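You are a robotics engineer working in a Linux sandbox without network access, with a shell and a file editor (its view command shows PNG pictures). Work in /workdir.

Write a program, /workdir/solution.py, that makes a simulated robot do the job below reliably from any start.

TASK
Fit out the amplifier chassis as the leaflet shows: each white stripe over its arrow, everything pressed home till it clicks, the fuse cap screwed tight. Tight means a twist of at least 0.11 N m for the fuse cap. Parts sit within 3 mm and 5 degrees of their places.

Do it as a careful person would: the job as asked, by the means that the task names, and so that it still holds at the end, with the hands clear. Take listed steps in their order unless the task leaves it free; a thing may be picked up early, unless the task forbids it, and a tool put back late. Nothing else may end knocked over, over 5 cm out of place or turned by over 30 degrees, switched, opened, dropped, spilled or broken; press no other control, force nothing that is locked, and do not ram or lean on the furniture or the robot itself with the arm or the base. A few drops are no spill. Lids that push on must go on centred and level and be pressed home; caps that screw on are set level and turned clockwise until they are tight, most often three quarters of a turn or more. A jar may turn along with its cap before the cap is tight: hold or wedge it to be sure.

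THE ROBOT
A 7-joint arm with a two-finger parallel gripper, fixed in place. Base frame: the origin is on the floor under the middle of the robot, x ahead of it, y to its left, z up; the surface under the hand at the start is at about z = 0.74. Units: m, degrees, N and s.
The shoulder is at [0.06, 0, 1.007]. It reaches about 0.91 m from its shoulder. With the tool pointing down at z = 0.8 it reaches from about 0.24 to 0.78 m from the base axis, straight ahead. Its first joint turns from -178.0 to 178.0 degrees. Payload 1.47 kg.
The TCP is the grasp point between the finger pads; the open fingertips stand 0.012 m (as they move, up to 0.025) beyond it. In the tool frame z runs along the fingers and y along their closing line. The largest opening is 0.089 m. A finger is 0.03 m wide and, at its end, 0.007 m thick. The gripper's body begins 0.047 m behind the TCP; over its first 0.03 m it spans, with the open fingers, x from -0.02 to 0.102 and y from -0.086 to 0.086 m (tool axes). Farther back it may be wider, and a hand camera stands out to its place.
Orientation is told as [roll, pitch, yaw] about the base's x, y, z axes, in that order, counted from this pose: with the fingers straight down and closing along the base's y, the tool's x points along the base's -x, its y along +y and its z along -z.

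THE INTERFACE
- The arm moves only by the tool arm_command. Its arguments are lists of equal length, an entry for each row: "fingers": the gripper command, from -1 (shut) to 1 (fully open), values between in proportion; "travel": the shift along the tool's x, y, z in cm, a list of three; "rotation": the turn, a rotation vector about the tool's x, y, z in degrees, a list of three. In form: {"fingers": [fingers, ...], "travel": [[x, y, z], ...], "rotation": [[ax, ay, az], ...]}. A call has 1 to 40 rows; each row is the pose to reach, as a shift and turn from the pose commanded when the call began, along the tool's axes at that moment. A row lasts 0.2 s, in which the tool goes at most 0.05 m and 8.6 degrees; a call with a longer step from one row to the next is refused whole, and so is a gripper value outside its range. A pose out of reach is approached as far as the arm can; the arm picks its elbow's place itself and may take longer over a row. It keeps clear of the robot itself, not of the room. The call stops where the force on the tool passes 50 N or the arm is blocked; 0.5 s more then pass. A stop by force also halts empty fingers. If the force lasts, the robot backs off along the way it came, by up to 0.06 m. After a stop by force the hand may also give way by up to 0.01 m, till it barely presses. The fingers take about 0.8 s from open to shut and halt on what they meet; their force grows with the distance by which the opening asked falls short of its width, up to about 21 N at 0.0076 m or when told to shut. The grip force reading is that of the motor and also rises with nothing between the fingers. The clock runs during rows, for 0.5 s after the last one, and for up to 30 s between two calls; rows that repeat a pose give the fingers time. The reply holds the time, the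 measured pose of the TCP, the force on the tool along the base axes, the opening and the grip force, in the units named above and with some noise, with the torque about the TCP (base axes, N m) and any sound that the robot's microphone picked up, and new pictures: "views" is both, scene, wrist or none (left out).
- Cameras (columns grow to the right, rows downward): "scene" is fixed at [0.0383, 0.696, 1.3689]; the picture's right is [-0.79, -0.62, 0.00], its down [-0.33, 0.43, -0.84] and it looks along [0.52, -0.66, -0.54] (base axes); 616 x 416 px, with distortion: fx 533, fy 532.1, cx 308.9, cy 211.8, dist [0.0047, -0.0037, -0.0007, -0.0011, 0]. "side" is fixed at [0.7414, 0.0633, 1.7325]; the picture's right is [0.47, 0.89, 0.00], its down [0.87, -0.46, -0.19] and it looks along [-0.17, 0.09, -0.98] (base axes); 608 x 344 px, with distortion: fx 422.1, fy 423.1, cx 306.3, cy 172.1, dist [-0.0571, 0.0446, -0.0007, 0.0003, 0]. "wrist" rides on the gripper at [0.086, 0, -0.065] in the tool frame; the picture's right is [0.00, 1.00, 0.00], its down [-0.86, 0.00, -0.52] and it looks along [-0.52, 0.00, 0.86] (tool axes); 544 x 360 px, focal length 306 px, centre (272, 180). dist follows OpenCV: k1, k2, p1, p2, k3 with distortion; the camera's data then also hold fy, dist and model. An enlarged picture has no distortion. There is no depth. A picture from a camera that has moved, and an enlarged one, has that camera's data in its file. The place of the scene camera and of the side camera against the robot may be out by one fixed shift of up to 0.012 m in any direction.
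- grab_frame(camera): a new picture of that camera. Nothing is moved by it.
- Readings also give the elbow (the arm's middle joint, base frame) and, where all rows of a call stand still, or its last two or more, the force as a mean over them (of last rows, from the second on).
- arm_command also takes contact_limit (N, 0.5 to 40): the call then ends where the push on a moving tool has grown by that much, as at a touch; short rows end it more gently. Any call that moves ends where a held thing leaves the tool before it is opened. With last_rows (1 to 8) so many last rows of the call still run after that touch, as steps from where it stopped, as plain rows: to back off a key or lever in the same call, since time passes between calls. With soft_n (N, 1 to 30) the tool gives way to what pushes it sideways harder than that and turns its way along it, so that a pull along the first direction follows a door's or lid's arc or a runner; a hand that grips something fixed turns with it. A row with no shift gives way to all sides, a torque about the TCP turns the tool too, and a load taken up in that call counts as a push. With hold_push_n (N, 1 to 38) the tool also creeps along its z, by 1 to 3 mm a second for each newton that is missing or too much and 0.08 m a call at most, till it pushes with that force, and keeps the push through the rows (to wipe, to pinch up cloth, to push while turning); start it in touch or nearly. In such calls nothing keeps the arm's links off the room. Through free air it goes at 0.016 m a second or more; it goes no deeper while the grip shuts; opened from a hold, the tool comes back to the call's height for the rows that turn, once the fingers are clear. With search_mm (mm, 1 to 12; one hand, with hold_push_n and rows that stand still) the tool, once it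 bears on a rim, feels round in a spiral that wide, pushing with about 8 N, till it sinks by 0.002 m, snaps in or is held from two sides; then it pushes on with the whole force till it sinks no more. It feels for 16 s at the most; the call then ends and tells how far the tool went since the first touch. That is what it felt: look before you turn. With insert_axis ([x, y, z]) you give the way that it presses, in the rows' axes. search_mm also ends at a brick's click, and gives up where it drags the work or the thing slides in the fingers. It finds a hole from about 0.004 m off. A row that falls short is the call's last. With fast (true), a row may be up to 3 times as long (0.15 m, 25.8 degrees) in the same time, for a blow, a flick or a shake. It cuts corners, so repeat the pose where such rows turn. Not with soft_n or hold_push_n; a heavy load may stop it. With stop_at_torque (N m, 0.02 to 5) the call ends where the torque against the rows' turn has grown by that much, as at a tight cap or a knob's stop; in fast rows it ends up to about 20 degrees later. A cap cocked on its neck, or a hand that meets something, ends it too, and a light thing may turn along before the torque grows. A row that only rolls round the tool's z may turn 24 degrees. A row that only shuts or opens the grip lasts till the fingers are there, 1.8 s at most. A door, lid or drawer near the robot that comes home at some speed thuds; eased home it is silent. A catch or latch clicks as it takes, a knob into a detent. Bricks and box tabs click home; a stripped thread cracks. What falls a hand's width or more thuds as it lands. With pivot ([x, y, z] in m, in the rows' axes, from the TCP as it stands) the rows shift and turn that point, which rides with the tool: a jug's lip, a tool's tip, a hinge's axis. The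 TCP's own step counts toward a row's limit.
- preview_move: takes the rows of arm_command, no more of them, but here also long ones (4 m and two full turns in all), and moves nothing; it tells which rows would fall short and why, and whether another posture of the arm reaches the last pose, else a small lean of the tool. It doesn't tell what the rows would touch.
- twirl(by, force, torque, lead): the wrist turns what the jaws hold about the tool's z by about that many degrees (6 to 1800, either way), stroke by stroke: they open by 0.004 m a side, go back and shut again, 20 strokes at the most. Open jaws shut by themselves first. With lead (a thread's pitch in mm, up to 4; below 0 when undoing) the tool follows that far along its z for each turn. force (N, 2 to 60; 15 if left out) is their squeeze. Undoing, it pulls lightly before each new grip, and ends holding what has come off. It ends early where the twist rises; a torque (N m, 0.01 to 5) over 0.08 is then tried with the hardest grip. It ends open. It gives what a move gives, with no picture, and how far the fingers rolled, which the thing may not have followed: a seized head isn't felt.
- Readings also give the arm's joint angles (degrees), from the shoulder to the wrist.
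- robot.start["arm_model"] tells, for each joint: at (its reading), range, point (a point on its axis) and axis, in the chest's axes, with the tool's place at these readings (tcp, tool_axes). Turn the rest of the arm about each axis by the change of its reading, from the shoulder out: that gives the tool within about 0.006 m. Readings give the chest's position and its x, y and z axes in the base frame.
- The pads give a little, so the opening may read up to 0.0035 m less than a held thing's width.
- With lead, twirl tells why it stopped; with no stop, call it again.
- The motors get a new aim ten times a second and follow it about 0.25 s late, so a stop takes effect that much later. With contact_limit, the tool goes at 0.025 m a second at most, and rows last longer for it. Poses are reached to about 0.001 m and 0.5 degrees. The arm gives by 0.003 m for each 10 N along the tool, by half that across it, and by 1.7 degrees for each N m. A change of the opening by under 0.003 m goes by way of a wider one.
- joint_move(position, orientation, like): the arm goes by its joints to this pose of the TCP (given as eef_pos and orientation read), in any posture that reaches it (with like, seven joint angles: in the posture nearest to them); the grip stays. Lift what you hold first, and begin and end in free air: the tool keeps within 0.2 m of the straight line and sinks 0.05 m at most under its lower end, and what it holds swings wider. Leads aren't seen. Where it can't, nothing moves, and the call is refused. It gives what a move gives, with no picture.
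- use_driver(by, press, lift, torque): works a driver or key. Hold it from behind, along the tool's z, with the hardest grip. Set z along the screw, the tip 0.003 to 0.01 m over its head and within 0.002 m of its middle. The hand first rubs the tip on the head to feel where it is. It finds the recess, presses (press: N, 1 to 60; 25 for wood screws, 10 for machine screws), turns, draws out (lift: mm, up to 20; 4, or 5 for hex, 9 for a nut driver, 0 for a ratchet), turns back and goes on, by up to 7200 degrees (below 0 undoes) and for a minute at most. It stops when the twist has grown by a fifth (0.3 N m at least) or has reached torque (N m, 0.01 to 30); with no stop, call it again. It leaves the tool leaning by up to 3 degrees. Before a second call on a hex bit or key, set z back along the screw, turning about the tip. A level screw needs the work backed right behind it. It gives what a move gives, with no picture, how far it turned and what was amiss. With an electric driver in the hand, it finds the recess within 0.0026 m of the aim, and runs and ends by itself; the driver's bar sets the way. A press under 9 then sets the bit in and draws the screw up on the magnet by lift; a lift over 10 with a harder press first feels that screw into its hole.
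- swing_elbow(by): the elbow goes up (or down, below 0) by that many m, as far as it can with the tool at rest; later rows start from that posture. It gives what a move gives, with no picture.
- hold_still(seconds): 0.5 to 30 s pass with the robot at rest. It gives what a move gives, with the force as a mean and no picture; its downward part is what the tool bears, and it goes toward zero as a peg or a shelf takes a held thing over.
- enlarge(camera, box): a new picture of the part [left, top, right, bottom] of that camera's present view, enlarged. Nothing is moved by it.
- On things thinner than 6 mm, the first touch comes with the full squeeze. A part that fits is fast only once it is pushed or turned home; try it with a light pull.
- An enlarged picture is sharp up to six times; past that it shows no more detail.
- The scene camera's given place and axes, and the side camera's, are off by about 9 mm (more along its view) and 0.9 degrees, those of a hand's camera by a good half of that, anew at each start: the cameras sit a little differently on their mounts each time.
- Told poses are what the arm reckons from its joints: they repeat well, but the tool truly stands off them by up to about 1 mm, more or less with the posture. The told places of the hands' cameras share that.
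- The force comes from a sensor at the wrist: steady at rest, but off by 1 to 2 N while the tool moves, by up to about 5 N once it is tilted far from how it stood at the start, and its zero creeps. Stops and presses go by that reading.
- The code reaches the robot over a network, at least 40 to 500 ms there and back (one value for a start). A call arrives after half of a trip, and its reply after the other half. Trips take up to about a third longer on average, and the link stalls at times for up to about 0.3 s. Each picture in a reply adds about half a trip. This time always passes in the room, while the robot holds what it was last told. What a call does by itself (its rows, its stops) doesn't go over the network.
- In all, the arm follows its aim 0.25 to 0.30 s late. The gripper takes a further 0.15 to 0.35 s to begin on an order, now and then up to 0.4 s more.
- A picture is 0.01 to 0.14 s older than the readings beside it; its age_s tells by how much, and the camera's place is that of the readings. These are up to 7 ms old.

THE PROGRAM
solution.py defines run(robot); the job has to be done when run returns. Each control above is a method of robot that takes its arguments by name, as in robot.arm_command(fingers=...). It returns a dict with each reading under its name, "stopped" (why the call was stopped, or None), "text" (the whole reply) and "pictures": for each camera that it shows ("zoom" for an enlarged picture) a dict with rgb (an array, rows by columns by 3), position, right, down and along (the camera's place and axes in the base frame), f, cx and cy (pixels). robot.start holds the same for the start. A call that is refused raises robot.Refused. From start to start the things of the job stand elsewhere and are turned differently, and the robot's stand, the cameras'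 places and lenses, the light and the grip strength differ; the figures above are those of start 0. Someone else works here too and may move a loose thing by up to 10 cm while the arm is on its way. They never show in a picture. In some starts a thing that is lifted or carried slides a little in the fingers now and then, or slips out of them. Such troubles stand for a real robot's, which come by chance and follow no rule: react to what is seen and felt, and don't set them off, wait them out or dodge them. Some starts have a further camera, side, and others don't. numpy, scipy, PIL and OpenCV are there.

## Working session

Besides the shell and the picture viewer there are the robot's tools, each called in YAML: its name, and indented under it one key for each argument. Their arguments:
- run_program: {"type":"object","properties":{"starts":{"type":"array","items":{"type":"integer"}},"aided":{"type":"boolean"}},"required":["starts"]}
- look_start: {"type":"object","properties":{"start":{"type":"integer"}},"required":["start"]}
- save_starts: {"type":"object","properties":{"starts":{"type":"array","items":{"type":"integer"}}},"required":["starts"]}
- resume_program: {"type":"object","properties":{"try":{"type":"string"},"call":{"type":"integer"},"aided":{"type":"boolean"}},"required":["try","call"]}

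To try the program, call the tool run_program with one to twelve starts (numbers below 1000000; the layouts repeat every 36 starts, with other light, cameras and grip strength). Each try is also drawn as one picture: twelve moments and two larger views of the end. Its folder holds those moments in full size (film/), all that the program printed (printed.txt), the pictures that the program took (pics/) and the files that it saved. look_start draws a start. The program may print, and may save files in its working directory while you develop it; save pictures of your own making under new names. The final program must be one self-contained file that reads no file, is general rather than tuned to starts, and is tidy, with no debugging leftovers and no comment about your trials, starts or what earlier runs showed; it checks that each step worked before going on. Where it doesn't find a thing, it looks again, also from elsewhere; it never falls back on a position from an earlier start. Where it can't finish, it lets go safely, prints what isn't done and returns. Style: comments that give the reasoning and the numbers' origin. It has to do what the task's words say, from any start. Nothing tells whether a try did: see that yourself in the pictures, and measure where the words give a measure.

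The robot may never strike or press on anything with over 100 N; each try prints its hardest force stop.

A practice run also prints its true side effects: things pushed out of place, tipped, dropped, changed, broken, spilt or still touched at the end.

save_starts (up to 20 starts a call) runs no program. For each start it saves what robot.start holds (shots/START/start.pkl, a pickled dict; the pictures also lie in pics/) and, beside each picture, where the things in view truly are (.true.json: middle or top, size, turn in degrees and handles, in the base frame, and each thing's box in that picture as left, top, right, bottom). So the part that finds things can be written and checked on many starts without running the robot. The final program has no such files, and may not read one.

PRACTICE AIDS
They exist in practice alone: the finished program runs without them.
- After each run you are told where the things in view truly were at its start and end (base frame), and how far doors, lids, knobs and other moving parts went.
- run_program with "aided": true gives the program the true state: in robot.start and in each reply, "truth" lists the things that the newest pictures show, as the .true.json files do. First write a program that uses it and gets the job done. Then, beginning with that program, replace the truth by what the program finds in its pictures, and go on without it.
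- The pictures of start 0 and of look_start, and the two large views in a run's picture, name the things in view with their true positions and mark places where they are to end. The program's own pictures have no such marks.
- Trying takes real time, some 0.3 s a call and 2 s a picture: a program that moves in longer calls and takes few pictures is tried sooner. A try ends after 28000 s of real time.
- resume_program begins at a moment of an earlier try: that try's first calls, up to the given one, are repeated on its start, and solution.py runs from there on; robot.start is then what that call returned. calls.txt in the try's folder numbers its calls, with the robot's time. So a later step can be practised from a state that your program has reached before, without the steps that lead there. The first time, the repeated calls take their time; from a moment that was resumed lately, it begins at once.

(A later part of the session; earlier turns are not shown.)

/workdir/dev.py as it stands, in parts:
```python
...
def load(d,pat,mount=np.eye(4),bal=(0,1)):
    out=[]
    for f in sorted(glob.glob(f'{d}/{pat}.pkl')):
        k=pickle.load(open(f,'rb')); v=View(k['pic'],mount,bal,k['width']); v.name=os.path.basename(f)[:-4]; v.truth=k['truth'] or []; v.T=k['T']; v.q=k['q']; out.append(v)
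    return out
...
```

run_program:
  starts: [1224,1225,1226,1227,1228,1229,1230,1231,1232,1233,1234,1235]
  aided: false

```text
start 1224: the program ran to its end; ended at 1552 s after 629 calls; force stops 0; side effects: none; picture: runs/039_start1224/film.png
truly, at the start (base frame, m): amplifier chassis middle [0.56, 0.103, 0.798], turned -90.0 degrees; fuse middle [0.42, 0.318, 0.759], turned 87.0 degrees; short valve middle [0.434, -0.044, 0.755], turned -2.0 degrees; short valve middle [0.37, 0.227, 0.776], turned 93.0 degrees; tall valve middle [0.712, 0.389, 0.756], turned -100.0 degrees; tall valve middle [0.354, -0.148, 0.755], turned 87.0 degrees; rectifier valve middle [0.706, 0.042, 0.756], turned -5.0 degrees; capacitor can middle [0.554, -0.14, 0.787], turned -114.0 degrees; valve shield middle [0.38, 0.097, 0.779], turned 4.0 degrees; fuse cap middle [0.439, 0.019, 0.752], turned -149.0 degrees; valve stand middle [0.52, 0.313, 0.749], turned -93.0 degrees; blue power lead middle [0.445, 0.531, 0.742]; blue power plug middle [0.558, 0.505, 0.746], turned -90.0 degrees; blue power plug middle [0.558, 0.557, 0.746], turned -90.0 degrees; red patch lead middle [0.427, 0.642, 0.743]; red patch plug middle [0.553, 0.616, 0.747], turned -90.0 degrees
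truly, at the end (base frame, m): amplifier chassis middle [0.56, 0.103, 0.798], turned -90.0 degrees; short valve middle [0.529, 0.163, 0.835], turned -90.0 degrees; short valve middle [0.529, 0.228, 0.835], turned -90.0 degrees; tall valve middle [0.529, 0.043, 0.846], turned -90.0 degrees; tall valve middle [0.529, 0.103, 0.846], turned -90.0 degrees; rectifier valve middle [0.529, -0.017, 0.841], turned -90.0 degrees; capacitor can middle [0.609, 0.161, 0.842], turned -90.0 degrees; valve shield middle [0.529, 0.228, 0.837], turned 78.0 degrees; fuse cap middle [0.609, 0.228, 0.823], turned -111.0 degrees; valve stand middle [0.52, 0.313, 0.749], turned -93.0 degrees; valve stand middle [0.555, -0.139, 0.749], turned -92.0 degrees
the short valve slipped out of the fingers
the short valve slipped out of the fingers
the shield is not where it was thought to be

start 1225: the program ran to its end; ended at 994 s after 374 calls; force stops 0; side effects: none; picture: runs/039_start1225/film.png
truly, at the start (base frame, m): amplifier chassis middle [0.517, -0.136, 0.798], turned -90.0 degrees; fuse middle [0.407, 0.081, 0.759], turned 90.0 degrees; short valve middle [0.359, -0.419, 0.776], turned 19.0 degrees; short valve middle [0.627, 0.153, 0.776], turned -107.0 degrees; tall valve middle [0.342, -0.069, 0.756], turned -87.0 degrees; tall valve middle [0.478, -0.451, 0.755], turned -91.0 degrees; rectifier valve middle [0.466, 0.154, 0.756], turned 84.0 degrees; capacitor can middle [0.477, -0.345, 0.787], turned -110.0 degrees; valve shield middle [0.342, -0.264, 0.779], turned -68.0 degrees; fuse cap middle [0.374, -0.126, 0.752], turned -119.0 degrees; valve stand middle [0.477, -0.345, 0.749], turned -88.0 degrees
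truly, at the end (base frame, m): amplifier chassis middle [0.517, -0.136, 0.798], turned -90.0 degrees; short valve middle [0.486, -0.011, 0.835], turned -90.0 degrees; short valve middle [0.486, -0.076, 0.835], turned -90.0 degrees; tall valve middle [0.486, -0.136, 0.846], turned -90.0 degrees; tall valve middle [0.485, -0.196, 0.846], turned -91.0 degrees; rectifier valve middle [0.485, -0.256, 0.841], turned -91.0 degrees; capacitor can middle [0.566, -0.078, 0.842], turned -90.0 degrees; valve shield middle [0.486, -0.011, 0.837], turned -38.0 degrees; fuse cap middle [0.566, -0.011, 0.823], turned -86.0 degrees; valve stand middle [0.507, 0.081, 0.749], turned -90.0 degrees; valve stand middle [0.476, -0.345, 0.749], turned -88.0 degrees; leaflet middle [0.844, -0.094, 0.873], turned -100.0 degrees

start 1226: the program ran to its end; ended at 1058 s after 389 calls; force stops 0; side effects: none; picture: runs/039_start1226/film.png
truly, at the start (base frame, m): amplifier chassis middle [0.58, -0.18, 0.798], turned -86.0 degrees; fuse middle [0.419, 0.048, 0.759], turned 87.0 degrees; short valve middle [0.42, -0.301, 0.776], turned -83.0 degrees; short valve middle [0.408, 0.165, 0.776], turned -39.0 degrees; tall valve middle [0.365, -0.037, 0.756], turned -42.0 degrees; tall valve middle [0.415, -0.167, 0.756], turned 3.0 degrees; rectifier valve middle [0.395, -0.094, 0.755], turned 118.0 degrees; capacitor can middle [0.612, -0.495, 0.757], turned 176.0 degrees; valve shield middle [0.331, -0.307, 0.779], turned -57.0 degrees; fuse cap middle [0.325, 0.118, 0.752], turned 74.0 degrees; valve stand middle [0.519, 0.043, 0.749], turned -93.0 degrees
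truly, at the end (base frame, m): amplifier chassis middle [0.58, -0.18, 0.798], turned -86.0 degrees; short valve middle [0.545, -0.122, 0.835], turned -86.0 degrees; short valve middle [0.541, -0.058, 0.835], turned -86.0 degrees; tall valve middle [0.553, -0.242, 0.846], turned -86.0 degrees; tall valve middle [0.549, -0.182, 0.846], turned -86.0 degrees; rectifier valve middle [0.556, -0.302, 0.841], turned -87.0 degrees; capacitor can middle [0.625, -0.119, 0.842], turned -87.0 degrees; valve shield middle [0.541, -0.058, 0.837], turned 127.0 degrees; fuse cap middle [0.62, -0.052, 0.823], turned -34.0 degrees; valve stand middle [0.519, 0.043, 0.749], turned -93.0 degrees; leaflet middle [0.826, -0.196, 0.873], turned -98.0 degrees

start 1227: the program ran to its end; ended at 1403 s after 530 calls; force stops 0; side effects: none; picture: runs/039_start1227/film.png
truly, at the start (base frame, m): amplifier chassis middle [0.602, 0.298, 0.798], turned -43.0 degrees; fuse middle [0.294, 0.35, 0.759], turned 136.0 degrees; short valve middle [0.593, -0.044, 0.776], turned 148.0 degrees; short valve middle [0.474, 0.244, 0.776], turned 73.0 degrees; tall valve middle [0.388, 0.281, 0.756], turned -173.0 degrees; tall valve middle [0.771, 0.03, 0.756], turned -137.0 degrees; rectifier valve middle [0.45, 0.099, 0.756], turned -138.0 degrees; capacitor can middle [0.528, 0.158, 0.757], turned 1.0 degrees; valve shield middle [0.525, 0.02, 0.779], turned 11.0 degrees; fuse cap middle [0.342, 0.506, 0.752], turned 26.0 degrees; valve stand middle [0.71, 0.11, 0.749], turned -45.0 degrees
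truly, at the end (base frame, m): amplifier chassis middle [0.602, 0.298, 0.798], turned -43.0 degrees; short valve middle [0.537, 0.317, 0.835], turned -44.0 degrees; short valve middle [0.49, 0.361, 0.835], turned -44.0 degrees; tall valve middle [0.581, 0.275, 0.846], turned -43.0 degrees; tall valve middle [0.625, 0.234, 0.846], turned -43.0 degrees; rectifier valve middle [0.668, 0.193, 0.841], turned -43.0 degrees; capacitor can middle [0.594, 0.373, 0.842], turned -43.0 degrees; valve shield middle [0.49, 0.361, 0.837], turned -123.0 degrees; fuse cap middle [0.545, 0.419, 0.823], turned 179.0 degrees; valve stand middle [0.363, 0.422, 0.749], turned -44.0 degrees
the capacitor slipped out of the fingers
the rectifier slipped out of the fingers

start 1228: the program ran to its end; ended at 1160 s after 430 calls; force stops 0; side effects: none; picture: runs/039_start1228/film.png
truly, at the start (base frame, m): amplifier chassis middle [0.666, 0.21, 0.798], turned 47.0 degrees; fuse middle [0.435, 0.316, 0.759], turned 136.0 degrees; short valve middle [0.679, -0.091, 0.776], turned 8.0 degrees; short valve middle [0.597, 0.365, 0.776], turned -137.0 degrees; tall valve middle [0.546, 0.281, 0.756], turned -65.0 degrees; tall valve middle [0.876, 0.209, 0.756], turned -162.0 degrees; rectifier valve middle [0.465, 0.489, 0.756], turned -161.0 degrees; capacitor can middle [0.749, 0.095, 0.757], turned -179.0 degrees; valve shield middle [0.645, -0.003, 0.779], turned -122.0 degrees; fuse cap middle [0.325, 0.284, 0.752], turned -111.0 degrees; valve stand middle [0.505, 0.388, 0.749], turned -44.0 degrees; blue power lead middle [0.293, 0.478, 0.742]; blue power plug middle [0.391, 0.539, 0.746], turned -45.0 degrees; blue power plug middle [0.354, 0.576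, 0.746], turned -45.0 degrees; red patch lead middle [0.202, 0.544, 0.743]; red patch plug middle [0.309, 0.614, 0.747], turned -45.0 degrees
truly, at the end (base frame, m): amplifier chassis middle [0.666, 0.21, 0.798], turned 47.0 degrees; short valve middle [0.648, 0.145, 0.835], turned 47.0 degrees; short valve middle [0.603, 0.097, 0.835], turned 46.0 degrees; tall valve middle [0.73, 0.232, 0.846], turned 48.0 degrees; tall valve middle [0.689, 0.188, 0.846], turned 46.0 degrees; rectifier valve middle [0.771, 0.276, 0.841], turned 47.0 degrees; capacitor can middle [0.591, 0.201, 0.842], turned 47.0 degrees; valve shield middle [0.603, 0.097, 0.837], turned 149.0 degrees; fuse cap middle [0.545, 0.152, 0.823], turned -149.0 degrees; valve stand middle [0.504, 0.388, 0.749], turned -44.0 degrees

start 1229: the program ran to its end; ended at 1135 s after 371 calls; force stops 0; side effects: none; picture: runs/039_start1229/film.png
truly, at the start (base frame, m): amplifier chassis middle [0.446, 0.313, 0.798], turned -40.0 degrees; fuse middle [0.195, 0.38, 0.759], turned 135.0 degrees; short valve middle [0.639, 0.337, 0.776], turned -34.0 degrees; short valve middle [0.161, 0.448, 0.776], turned -94.0 degrees; tall valve middle [0.26, 0.248, 0.756], turned -72.0 degrees; tall valve middle [0.614, 0.031, 0.756], turned -137.0 degrees; rectifier valve middle [0.313, 0.603, 0.756], turned 120.0 degrees; capacitor can middle [0.662, 0.077, 0.757], turned -25.0 degrees; valve shield middle [0.368, 0.181, 0.779], turned -127.0 degrees; fuse cap middle [0.136, 0.33, 0.752], turned 31.0 degrees; valve stand middle [0.266, 0.451, 0.749], turned -45.0 degrees
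truly, at the end (base frame, m): amplifier chassis middle [0.446, 0.313, 0.798], turned -40.0 degrees; short valve middle [0.38, 0.329, 0.835], turned -40.0 degrees; short valve middle [0.33, 0.371, 0.835], turned -40.0 degrees; tall valve middle [0.425, 0.29, 0.846], turned -41.0 degrees; tall valve middle [0.471, 0.251, 0.846], turned -41.0 degrees; rectifier valve middle [0.517, 0.212, 0.841], turned -41.0 degrees; capacitor can middle [0.433, 0.388, 0.842], turned -40.0 degrees; valve shield middle [0.33, 0.371, 0.837], turned 102.0 degrees; fuse cap middle [0.382, 0.432, 0.823], turned 116.0 degrees; valve stand middle [0.266, 0.451, 0.749], turned -45.0 degrees; valve stand middle [0.582, 0.108, 0.749], turned -47.0 degrees

start 1230: the program ran to its end; ended at 1010 s after 396 calls; force stops 0; side effects: none; picture: runs/039_start1230/film.png
truly, at the start (base frame, m): amplifier chassis middle [0.622, -0.191, 0.798], turned -91.0 degrees; fuse middle [0.457, 0.031, 0.759], turned 90.0 degrees; short valve middle [0.596, -0.477, 0.776], turned -92.0 degrees; short valve middle [0.556, 0.12, 0.776], turned 161.0 degrees; tall valve middle [0.41, -0.223, 0.756], turned 26.0 degrees; tall valve middle [0.761, -0.437, 0.756], turned -83.0 degrees; rectifier valve middle [0.751, 0.017, 0.756], turned 93.0 degrees; capacitor can middle [0.442, -0.332, 0.757], turned 175.0 degrees; valve shield middle [0.485, -0.154, 0.779], turned -72.0 degrees; fuse cap middle [0.436, -0.092, 0.752], turned -143.0 degrees; valve stand middle [0.557, 0.031, 0.749], turned -90.0 degrees; blue power lead middle [0.495, 0.231, 0.742]
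truly, at the end (base frame, m): amplifier chassis middle [0.622, -0.191, 0.798], turned -91.0 degrees; short valve middle [0.592, -0.13, 0.835], turned -91.0 degrees; short valve middle [0.594, -0.065, 0.835], turned -92.0 degrees; tall valve middle [0.591, -0.19, 0.846], turned -92.0 degrees; tall valve middle [0.59, -0.25, 0.846], turned -91.0 degrees; rectifier valve middle [0.588, -0.31, 0.841], turned -91.0 degrees; capacitor can middle [0.672, -0.134, 0.842], turned -92.0 degrees; valve shield middle [0.594, -0.065, 0.837], turned -151.0 degrees; fuse cap middle [0.674, -0.067, 0.823], turned 79.0 degrees; valve stand middle [0.557, 0.031, 0.749], turned -90.0 degrees

start 1231: the program ran to its end; ended at 1130 s after 389 calls; force stops 0; side effects: none; picture: runs/039_start1231/film.png
truly, at the start (base frame, m): amplifier chassis middle [0.623, 0.351, 0.798], turned -37.0 degrees; fuse middle [0.375, 0.427, 0.759], turned 146.0 degrees; short valve middle [0.396, 0.2, 0.776], turned 23.0 degrees; short valve middle [0.217, 0.445, 0.776], turned -48.0 degrees; tall valve middle [0.378, 0.305, 0.756], turned 55.0 degrees; tall valve middle [0.553, 0.101, 0.756], turned -97.0 degrees; rectifier valve middle [0.283, 0.354, 0.756], turned -126.0 degrees; capacitor can middle [0.716, 0.038, 0.757], turned -31.0 degrees; valve shield middle [0.486, 0.253, 0.779], turned 32.0 degrees; fuse cap middle [0.52, 0.205, 0.752], turned -67.0 degrees; blue power lead middle [0.222, 0.549, 0.742]; valve stand middle [0.431, 0.51, 0.749], turned -34.0 degrees; blue power plug middle [0.32, 0.61, 0.746], turned -45.0 degrees; red patch lead middle [0.131, 0.614, 0.743]; blue power plug middle [0.283, 0.647, 0.746], turned -45.0 degrees; red patch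 plug middle [0.238, 0.685, 0.747], turned -45.0 degrees
truly, at the end (base frame, m): amplifier chassis middle [0.623, 0.351, 0.798], turned -37.0 degrees; short valve middle [0.556, 0.362, 0.835], turned -36.0 degrees; short valve middle [0.504, 0.401, 0.835], turned -36.0 degrees; tall valve middle [0.652, 0.29, 0.846], turned -37.0 degrees; tall valve middle [0.604, 0.326, 0.846], turned -37.0 degrees; rectifier valve middle [0.7, 0.254, 0.841], turned -37.0 degrees; capacitor can middle [0.606, 0.425, 0.842], turned -37.0 degrees; valve shield middle [0.504, 0.401, 0.837], turned -95.0 degrees; fuse cap middle [0.552, 0.465, 0.823], turned -117.0 degrees

start 1232: the program ran to its end; ended at 1226 s after 490 calls; force stops 0; side effects: none; picture: runs/039_start1232/film.png
truly, at the start (base frame, m): amplifier chassis middle [0.534, 0.36, 0.798], turned -44.0 degrees; fuse middle [0.266, 0.38, 0.759], turned 135.0 degrees; short valve middle [0.432, 0.237, 0.776], turned 141.0 degrees; short valve middle [0.304, 0.541, 0.776], turned -60.0 degrees; tall valve middle [0.23, 0.501, 0.756], turned 176.0 degrees; tall valve middle [0.794, 0.233, 0.756], turned 23.0 degrees; rectifier valve middle [0.186, 0.451, 0.755], turned -174.0 degrees; capacitor can middle [0.507, 0.093, 0.757], turned -53.0 degrees; valve shield middle [0.433, 0.154, 0.779], turned -29.0 degrees; fuse cap middle [0.329, 0.305, 0.752], turned 147.0 degrees; blue power lead middle [0.151, 0.549, 0.742]; valve stand middle [0.337, 0.451, 0.749], turned -45.0 degrees; red patch lead middle [0.061, 0.614, 0.743]; blue power plug middle [0.249, 0.61, 0.746], turned -45.0 degrees; blue power plug middle [0.213, 0.647, 0.746], turned -45.0 degrees; red patch plug middle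 [0.168, 0.685, 0.747], turned -45.0 degrees
truly, at the end (base frame, m): amplifier chassis middle [0.535, 0.359, 0.798], turned -42.0 degrees; short valve middle [0.421, 0.42, 0.835], turned -42.0 degrees; short valve middle [0.469, 0.376, 0.835], turned -42.0 degrees; tall valve middle [0.514, 0.336, 0.846], turned -43.0 degrees; tall valve middle [0.558, 0.296, 0.846], turned -42.0 degrees; rectifier valve middle [0.603, 0.256, 0.841], turned -42.0 degrees; capacitor can middle [0.524, 0.434, 0.842], turned -42.0 degrees; valve shield middle [0.421, 0.42, 0.837], turned -116.0 degrees; fuse cap middle [0.475, 0.479, 0.823], turned 68.0 degrees; valve stand middle [0.337, 0.451, 0.749], turned -45.0 degrees
the tall valve was not between the fingers

start 1233: the program ran to its end; ended at 1274 s after 491 calls; force stops 0; side effects: none; picture: runs/039_start1233/film.png
truly, at the start (base frame, m): amplifier chassis middle [0.465, 0.327, 0.798], turned -45.0 degrees; fuse middle [0.171, 0.331, 0.759], turned 134.0 degrees; short valve middle [0.467, 0.01, 0.776], turned 41.0 degrees; short valve middle [0.343, 0.166, 0.776], turned -111.0 degrees; tall valve middle [0.314, 0.245, 0.756], turned -10.0 degrees; tall valve middle [0.775, 0.256, 0.756], turned 165.0 degrees; rectifier valve middle [0.508, 0.465, 0.756], turned 55.0 degrees; capacitor can middle [0.465, 0.129, 0.757], turned 147.0 degrees; valve shield middle [0.391, 0.095, 0.779], turned -106.0 degrees; fuse cap middle [0.254, 0.297, 0.752], turned 110.0 degrees; valve stand middle [0.588, 0.129, 0.749], turned -45.0 degrees
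truly, at the end (base frame, m): amplifier chassis middle [0.465, 0.327, 0.798], turned -45.0 degrees; short valve middle [0.354, 0.394, 0.835], turned -45.0 degrees; short valve middle [0.4, 0.348, 0.835], turned -45.0 degrees; tall valve middle [0.443, 0.305, 0.846], turned -44.0 degrees; tall valve middle [0.485, 0.263, 0.846], turned -45.0 degrees; rectifier valve middle [0.528, 0.221, 0.841], turned -46.0 degrees; capacitor can middle [0.458, 0.403, 0.842], turned -45.0 degrees; valve shield middle [0.354, 0.394, 0.837], turned 115.0 degrees; fuse cap middle [0.411, 0.45, 0.823], turned -4.0 degrees; valve stand middle [0.244, 0.4, 0.749], turned -46.0 degrees; valve stand middle [0.589, 0.129, 0.749], turned -45.0 degrees
the shield has moved

start 1234: the program ran to its end; ended at 1070 s after 420 calls; force stops 0; side effects: none; picture: runs/039_start1234/film.png
truly, at the start (base frame, m): amplifier chassis middle [0.496, 0.368, 0.798], turned -46.0 degrees; fuse middle [0.195, 0.38, 0.759], turned 135.0 degrees; short valve middle [0.467, 0.22, 0.776], turned 154.0 degrees; short valve middle [0.198, 0.54, 0.776], turned -22.0 degrees; tall valve middle [0.282, 0.597, 0.756], turned -172.0 degrees; tall valve middle [0.709, 0.248, 0.756], turned -143.0 degrees; rectifier valve middle [0.277, 0.259, 0.756], turned -66.0 degrees; capacitor can middle [0.36, 0.172, 0.757], turned -3.0 degrees; valve shield middle [0.46, 0.13, 0.779], turned -43.0 degrees; fuse cap middle [0.312, 0.362, 0.752], turned 88.0 degrees; valve stand middle [0.266, 0.451, 0.749], turned -45.0 degrees; blue power lead middle [0.081, 0.549, 0.742]; blue power plug middle [0.179, 0.61, 0.746], turned -45.0 degrees; blue power plug middle [0.142, 0.647, 0.746],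 turned -45.0 degrees; red patch lead middle [-0.01, 0.614, 0.743]; red patch plug middle [0.097, 0.685, 0.747], turned -45.0 degrees
truly, at the end (base frame, m): amplifier chassis middle [0.496, 0.368, 0.798], turned -46.0 degrees; short valve middle [0.432, 0.389, 0.835], turned -47.0 degrees; short valve middle [0.387, 0.436, 0.835], turned -45.0 degrees; tall valve middle [0.474, 0.346, 0.846], turned -46.0 degrees; tall valve middle [0.516, 0.303, 0.846], turned -46.0 degrees; rectifier valve middle [0.557, 0.26, 0.841], turned -46.0 degrees; capacitor can middle [0.491, 0.444, 0.842], turned -46.0 degrees; valve shield middle [0.387, 0.436, 0.837], turned -179.0 degrees; fuse cap middle [0.444, 0.492, 0.823], turned 65.0 degrees; valve stand middle [0.267, 0.452, 0.749], turned -45.0 degrees; valve stand middle [0.592, 0.122, 0.749], turned -47.0 degrees

start 1235: the program ran to its end; ended at 993 s after 387 calls; force stops 0; side effects: none; picture: runs/039_start1235/film.png
truly, at the start (base frame, m): amplifier chassis middle [0.637, 0.184, 0.798], turned -47.0 degrees; fuse middle [0.337, 0.216, 0.759], turned 136.0 degrees; short valve middle [0.572, -0.092, 0.776], turned -40.0 degrees; short valve middle [0.415, 0.397, 0.776], turned -167.0 degrees; tall valve middle [0.308, 0.354, 0.756], turned 142.0 degrees; tall valve middle [0.876, 0.099, 0.756], turned -126.0 degrees; rectifier valve middle [0.489, 0.502, 0.756], turned -68.0 degrees; capacitor can middle [0.479, 0.108, 0.757], turned -133.0 degrees; valve shield middle [0.592, 0.0, 0.779], turned -134.0 degrees; fuse cap middle [0.493, 0.004, 0.752], turned 91.0 degrees; valve stand middle [0.406, 0.288, 0.749], turned -44.0 degrees; blue power plug middle [0.32, 0.469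, 0.746], turned -45.0 degrees; blue power lead middle [0.222, 0.408, 0.742]; blue power plug middle [0.283, 0.505, 0.746], turned -45.0 degrees; red patch plug middle [0.238, 0.544, 0.747], turned -45.0 degrees
truly, at the end (base frame, m): amplifier chassis middle [0.637, 0.184, 0.798], turned -47.0 degrees; short valve middle [0.528, 0.253, 0.835], turned -46.0 degrees; short valve middle [0.573, 0.206, 0.835], turned -47.0 degrees; tall valve middle [0.655, 0.119, 0.846], turned -47.0 degrees; tall valve middle [0.614, 0.162, 0.846], turned -47.0 degrees; rectifier valve middle [0.697, 0.075, 0.841], turned -47.0 degrees; capacitor can middle [0.632, 0.26, 0.842], turned -46.0 degrees; valve shield middle [0.528, 0.253, 0.837], turned 135.0 degrees; fuse cap middle [0.586, 0.308, 0.823], turned 7.0 degrees; valve stand middle [0.406, 0.289, 0.749], turned -44.0 degrees
```

```bash
cd /workdir && cat src/*.py | cmp - solution.py && cmp solution.py runs/039_start1235/solution.py && echo same; for d in runs/039_*; do echo -n "${d##*start}:$(grep -c twirl $d/calls.txt) "; done; echo; python - <<'E'
import cv2,glob,json,os,numpy as np
# holder's true place = the cap's true end place
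cap={1224:(.609,.228),1225:(.566,-.011),1226:(.62,-.052),1227:(.545,.419),1228:(.545,.152),1229:(.382,.432),1230:(.674,-.067),1231:(.552,.465),1232:(.475,.479),1233:(.411,.45),1234:(.444,.492),1235:(.586,.308)}
ims=[]
for d in sorted(glob.glob('/workdir/runs/039_*')):
    s=int(d[-4:]); P=np.r_[cap[s],.815]; hit=None
    for f in sorted(glob.glob(d+'/pics/*_zoom.png'),key=lambda f:int(os.path.basename(f).split('_')[0]))[3:]:
        j=json.load(open(f[:-3]+'json')); v=P-j['position']; z=v@j['along']; u=np.array([v@j['right'],v@j['down']])/z*j['f']+(j['cx'],j['cy'])
        if abs(u-(272,180)).max()<70: hit=f; break
    im=cv2.resize(cv2.imread(sorted(glob.glob(d+'/film/11_*.png'))[0]),(400,270),interpolation=cv2.INTER_AREA)
    im[-110:,:110]=cv2.resize(cv2.imread(hit)[40:320,132:412],(110,110),interpolation=cv2.INTER_AREA)
    im=(255*(im/255)**.75).astype(np.uint8); cv2.putText(im,str(s),(5,18),0,.6,(0,255,255),2); ims.append(im)
cv2.imwrite('/workdir/tmp/m.png',np.vstack([np.hstack(ims[i:i+3]) for i in range(0,12,3)]))
E
```

```text
same
1224:8 1225:8 1226:8 1227:8 1228:8 1229:8 1230:8 1231:8 1232:8 1233:8 1234:8 1235:8 
```

View /workdir/tmp/m.png

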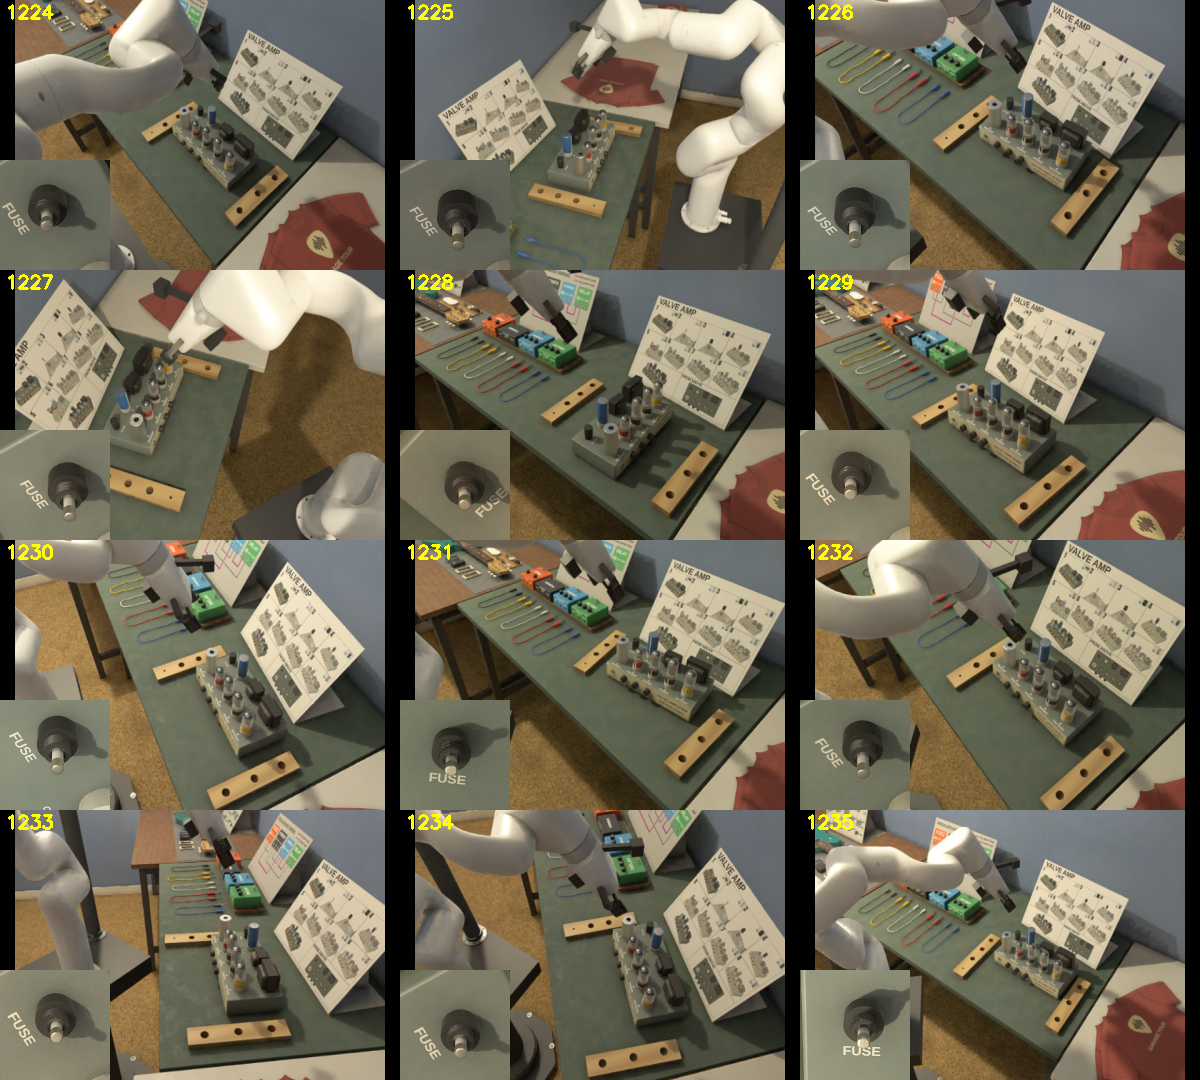

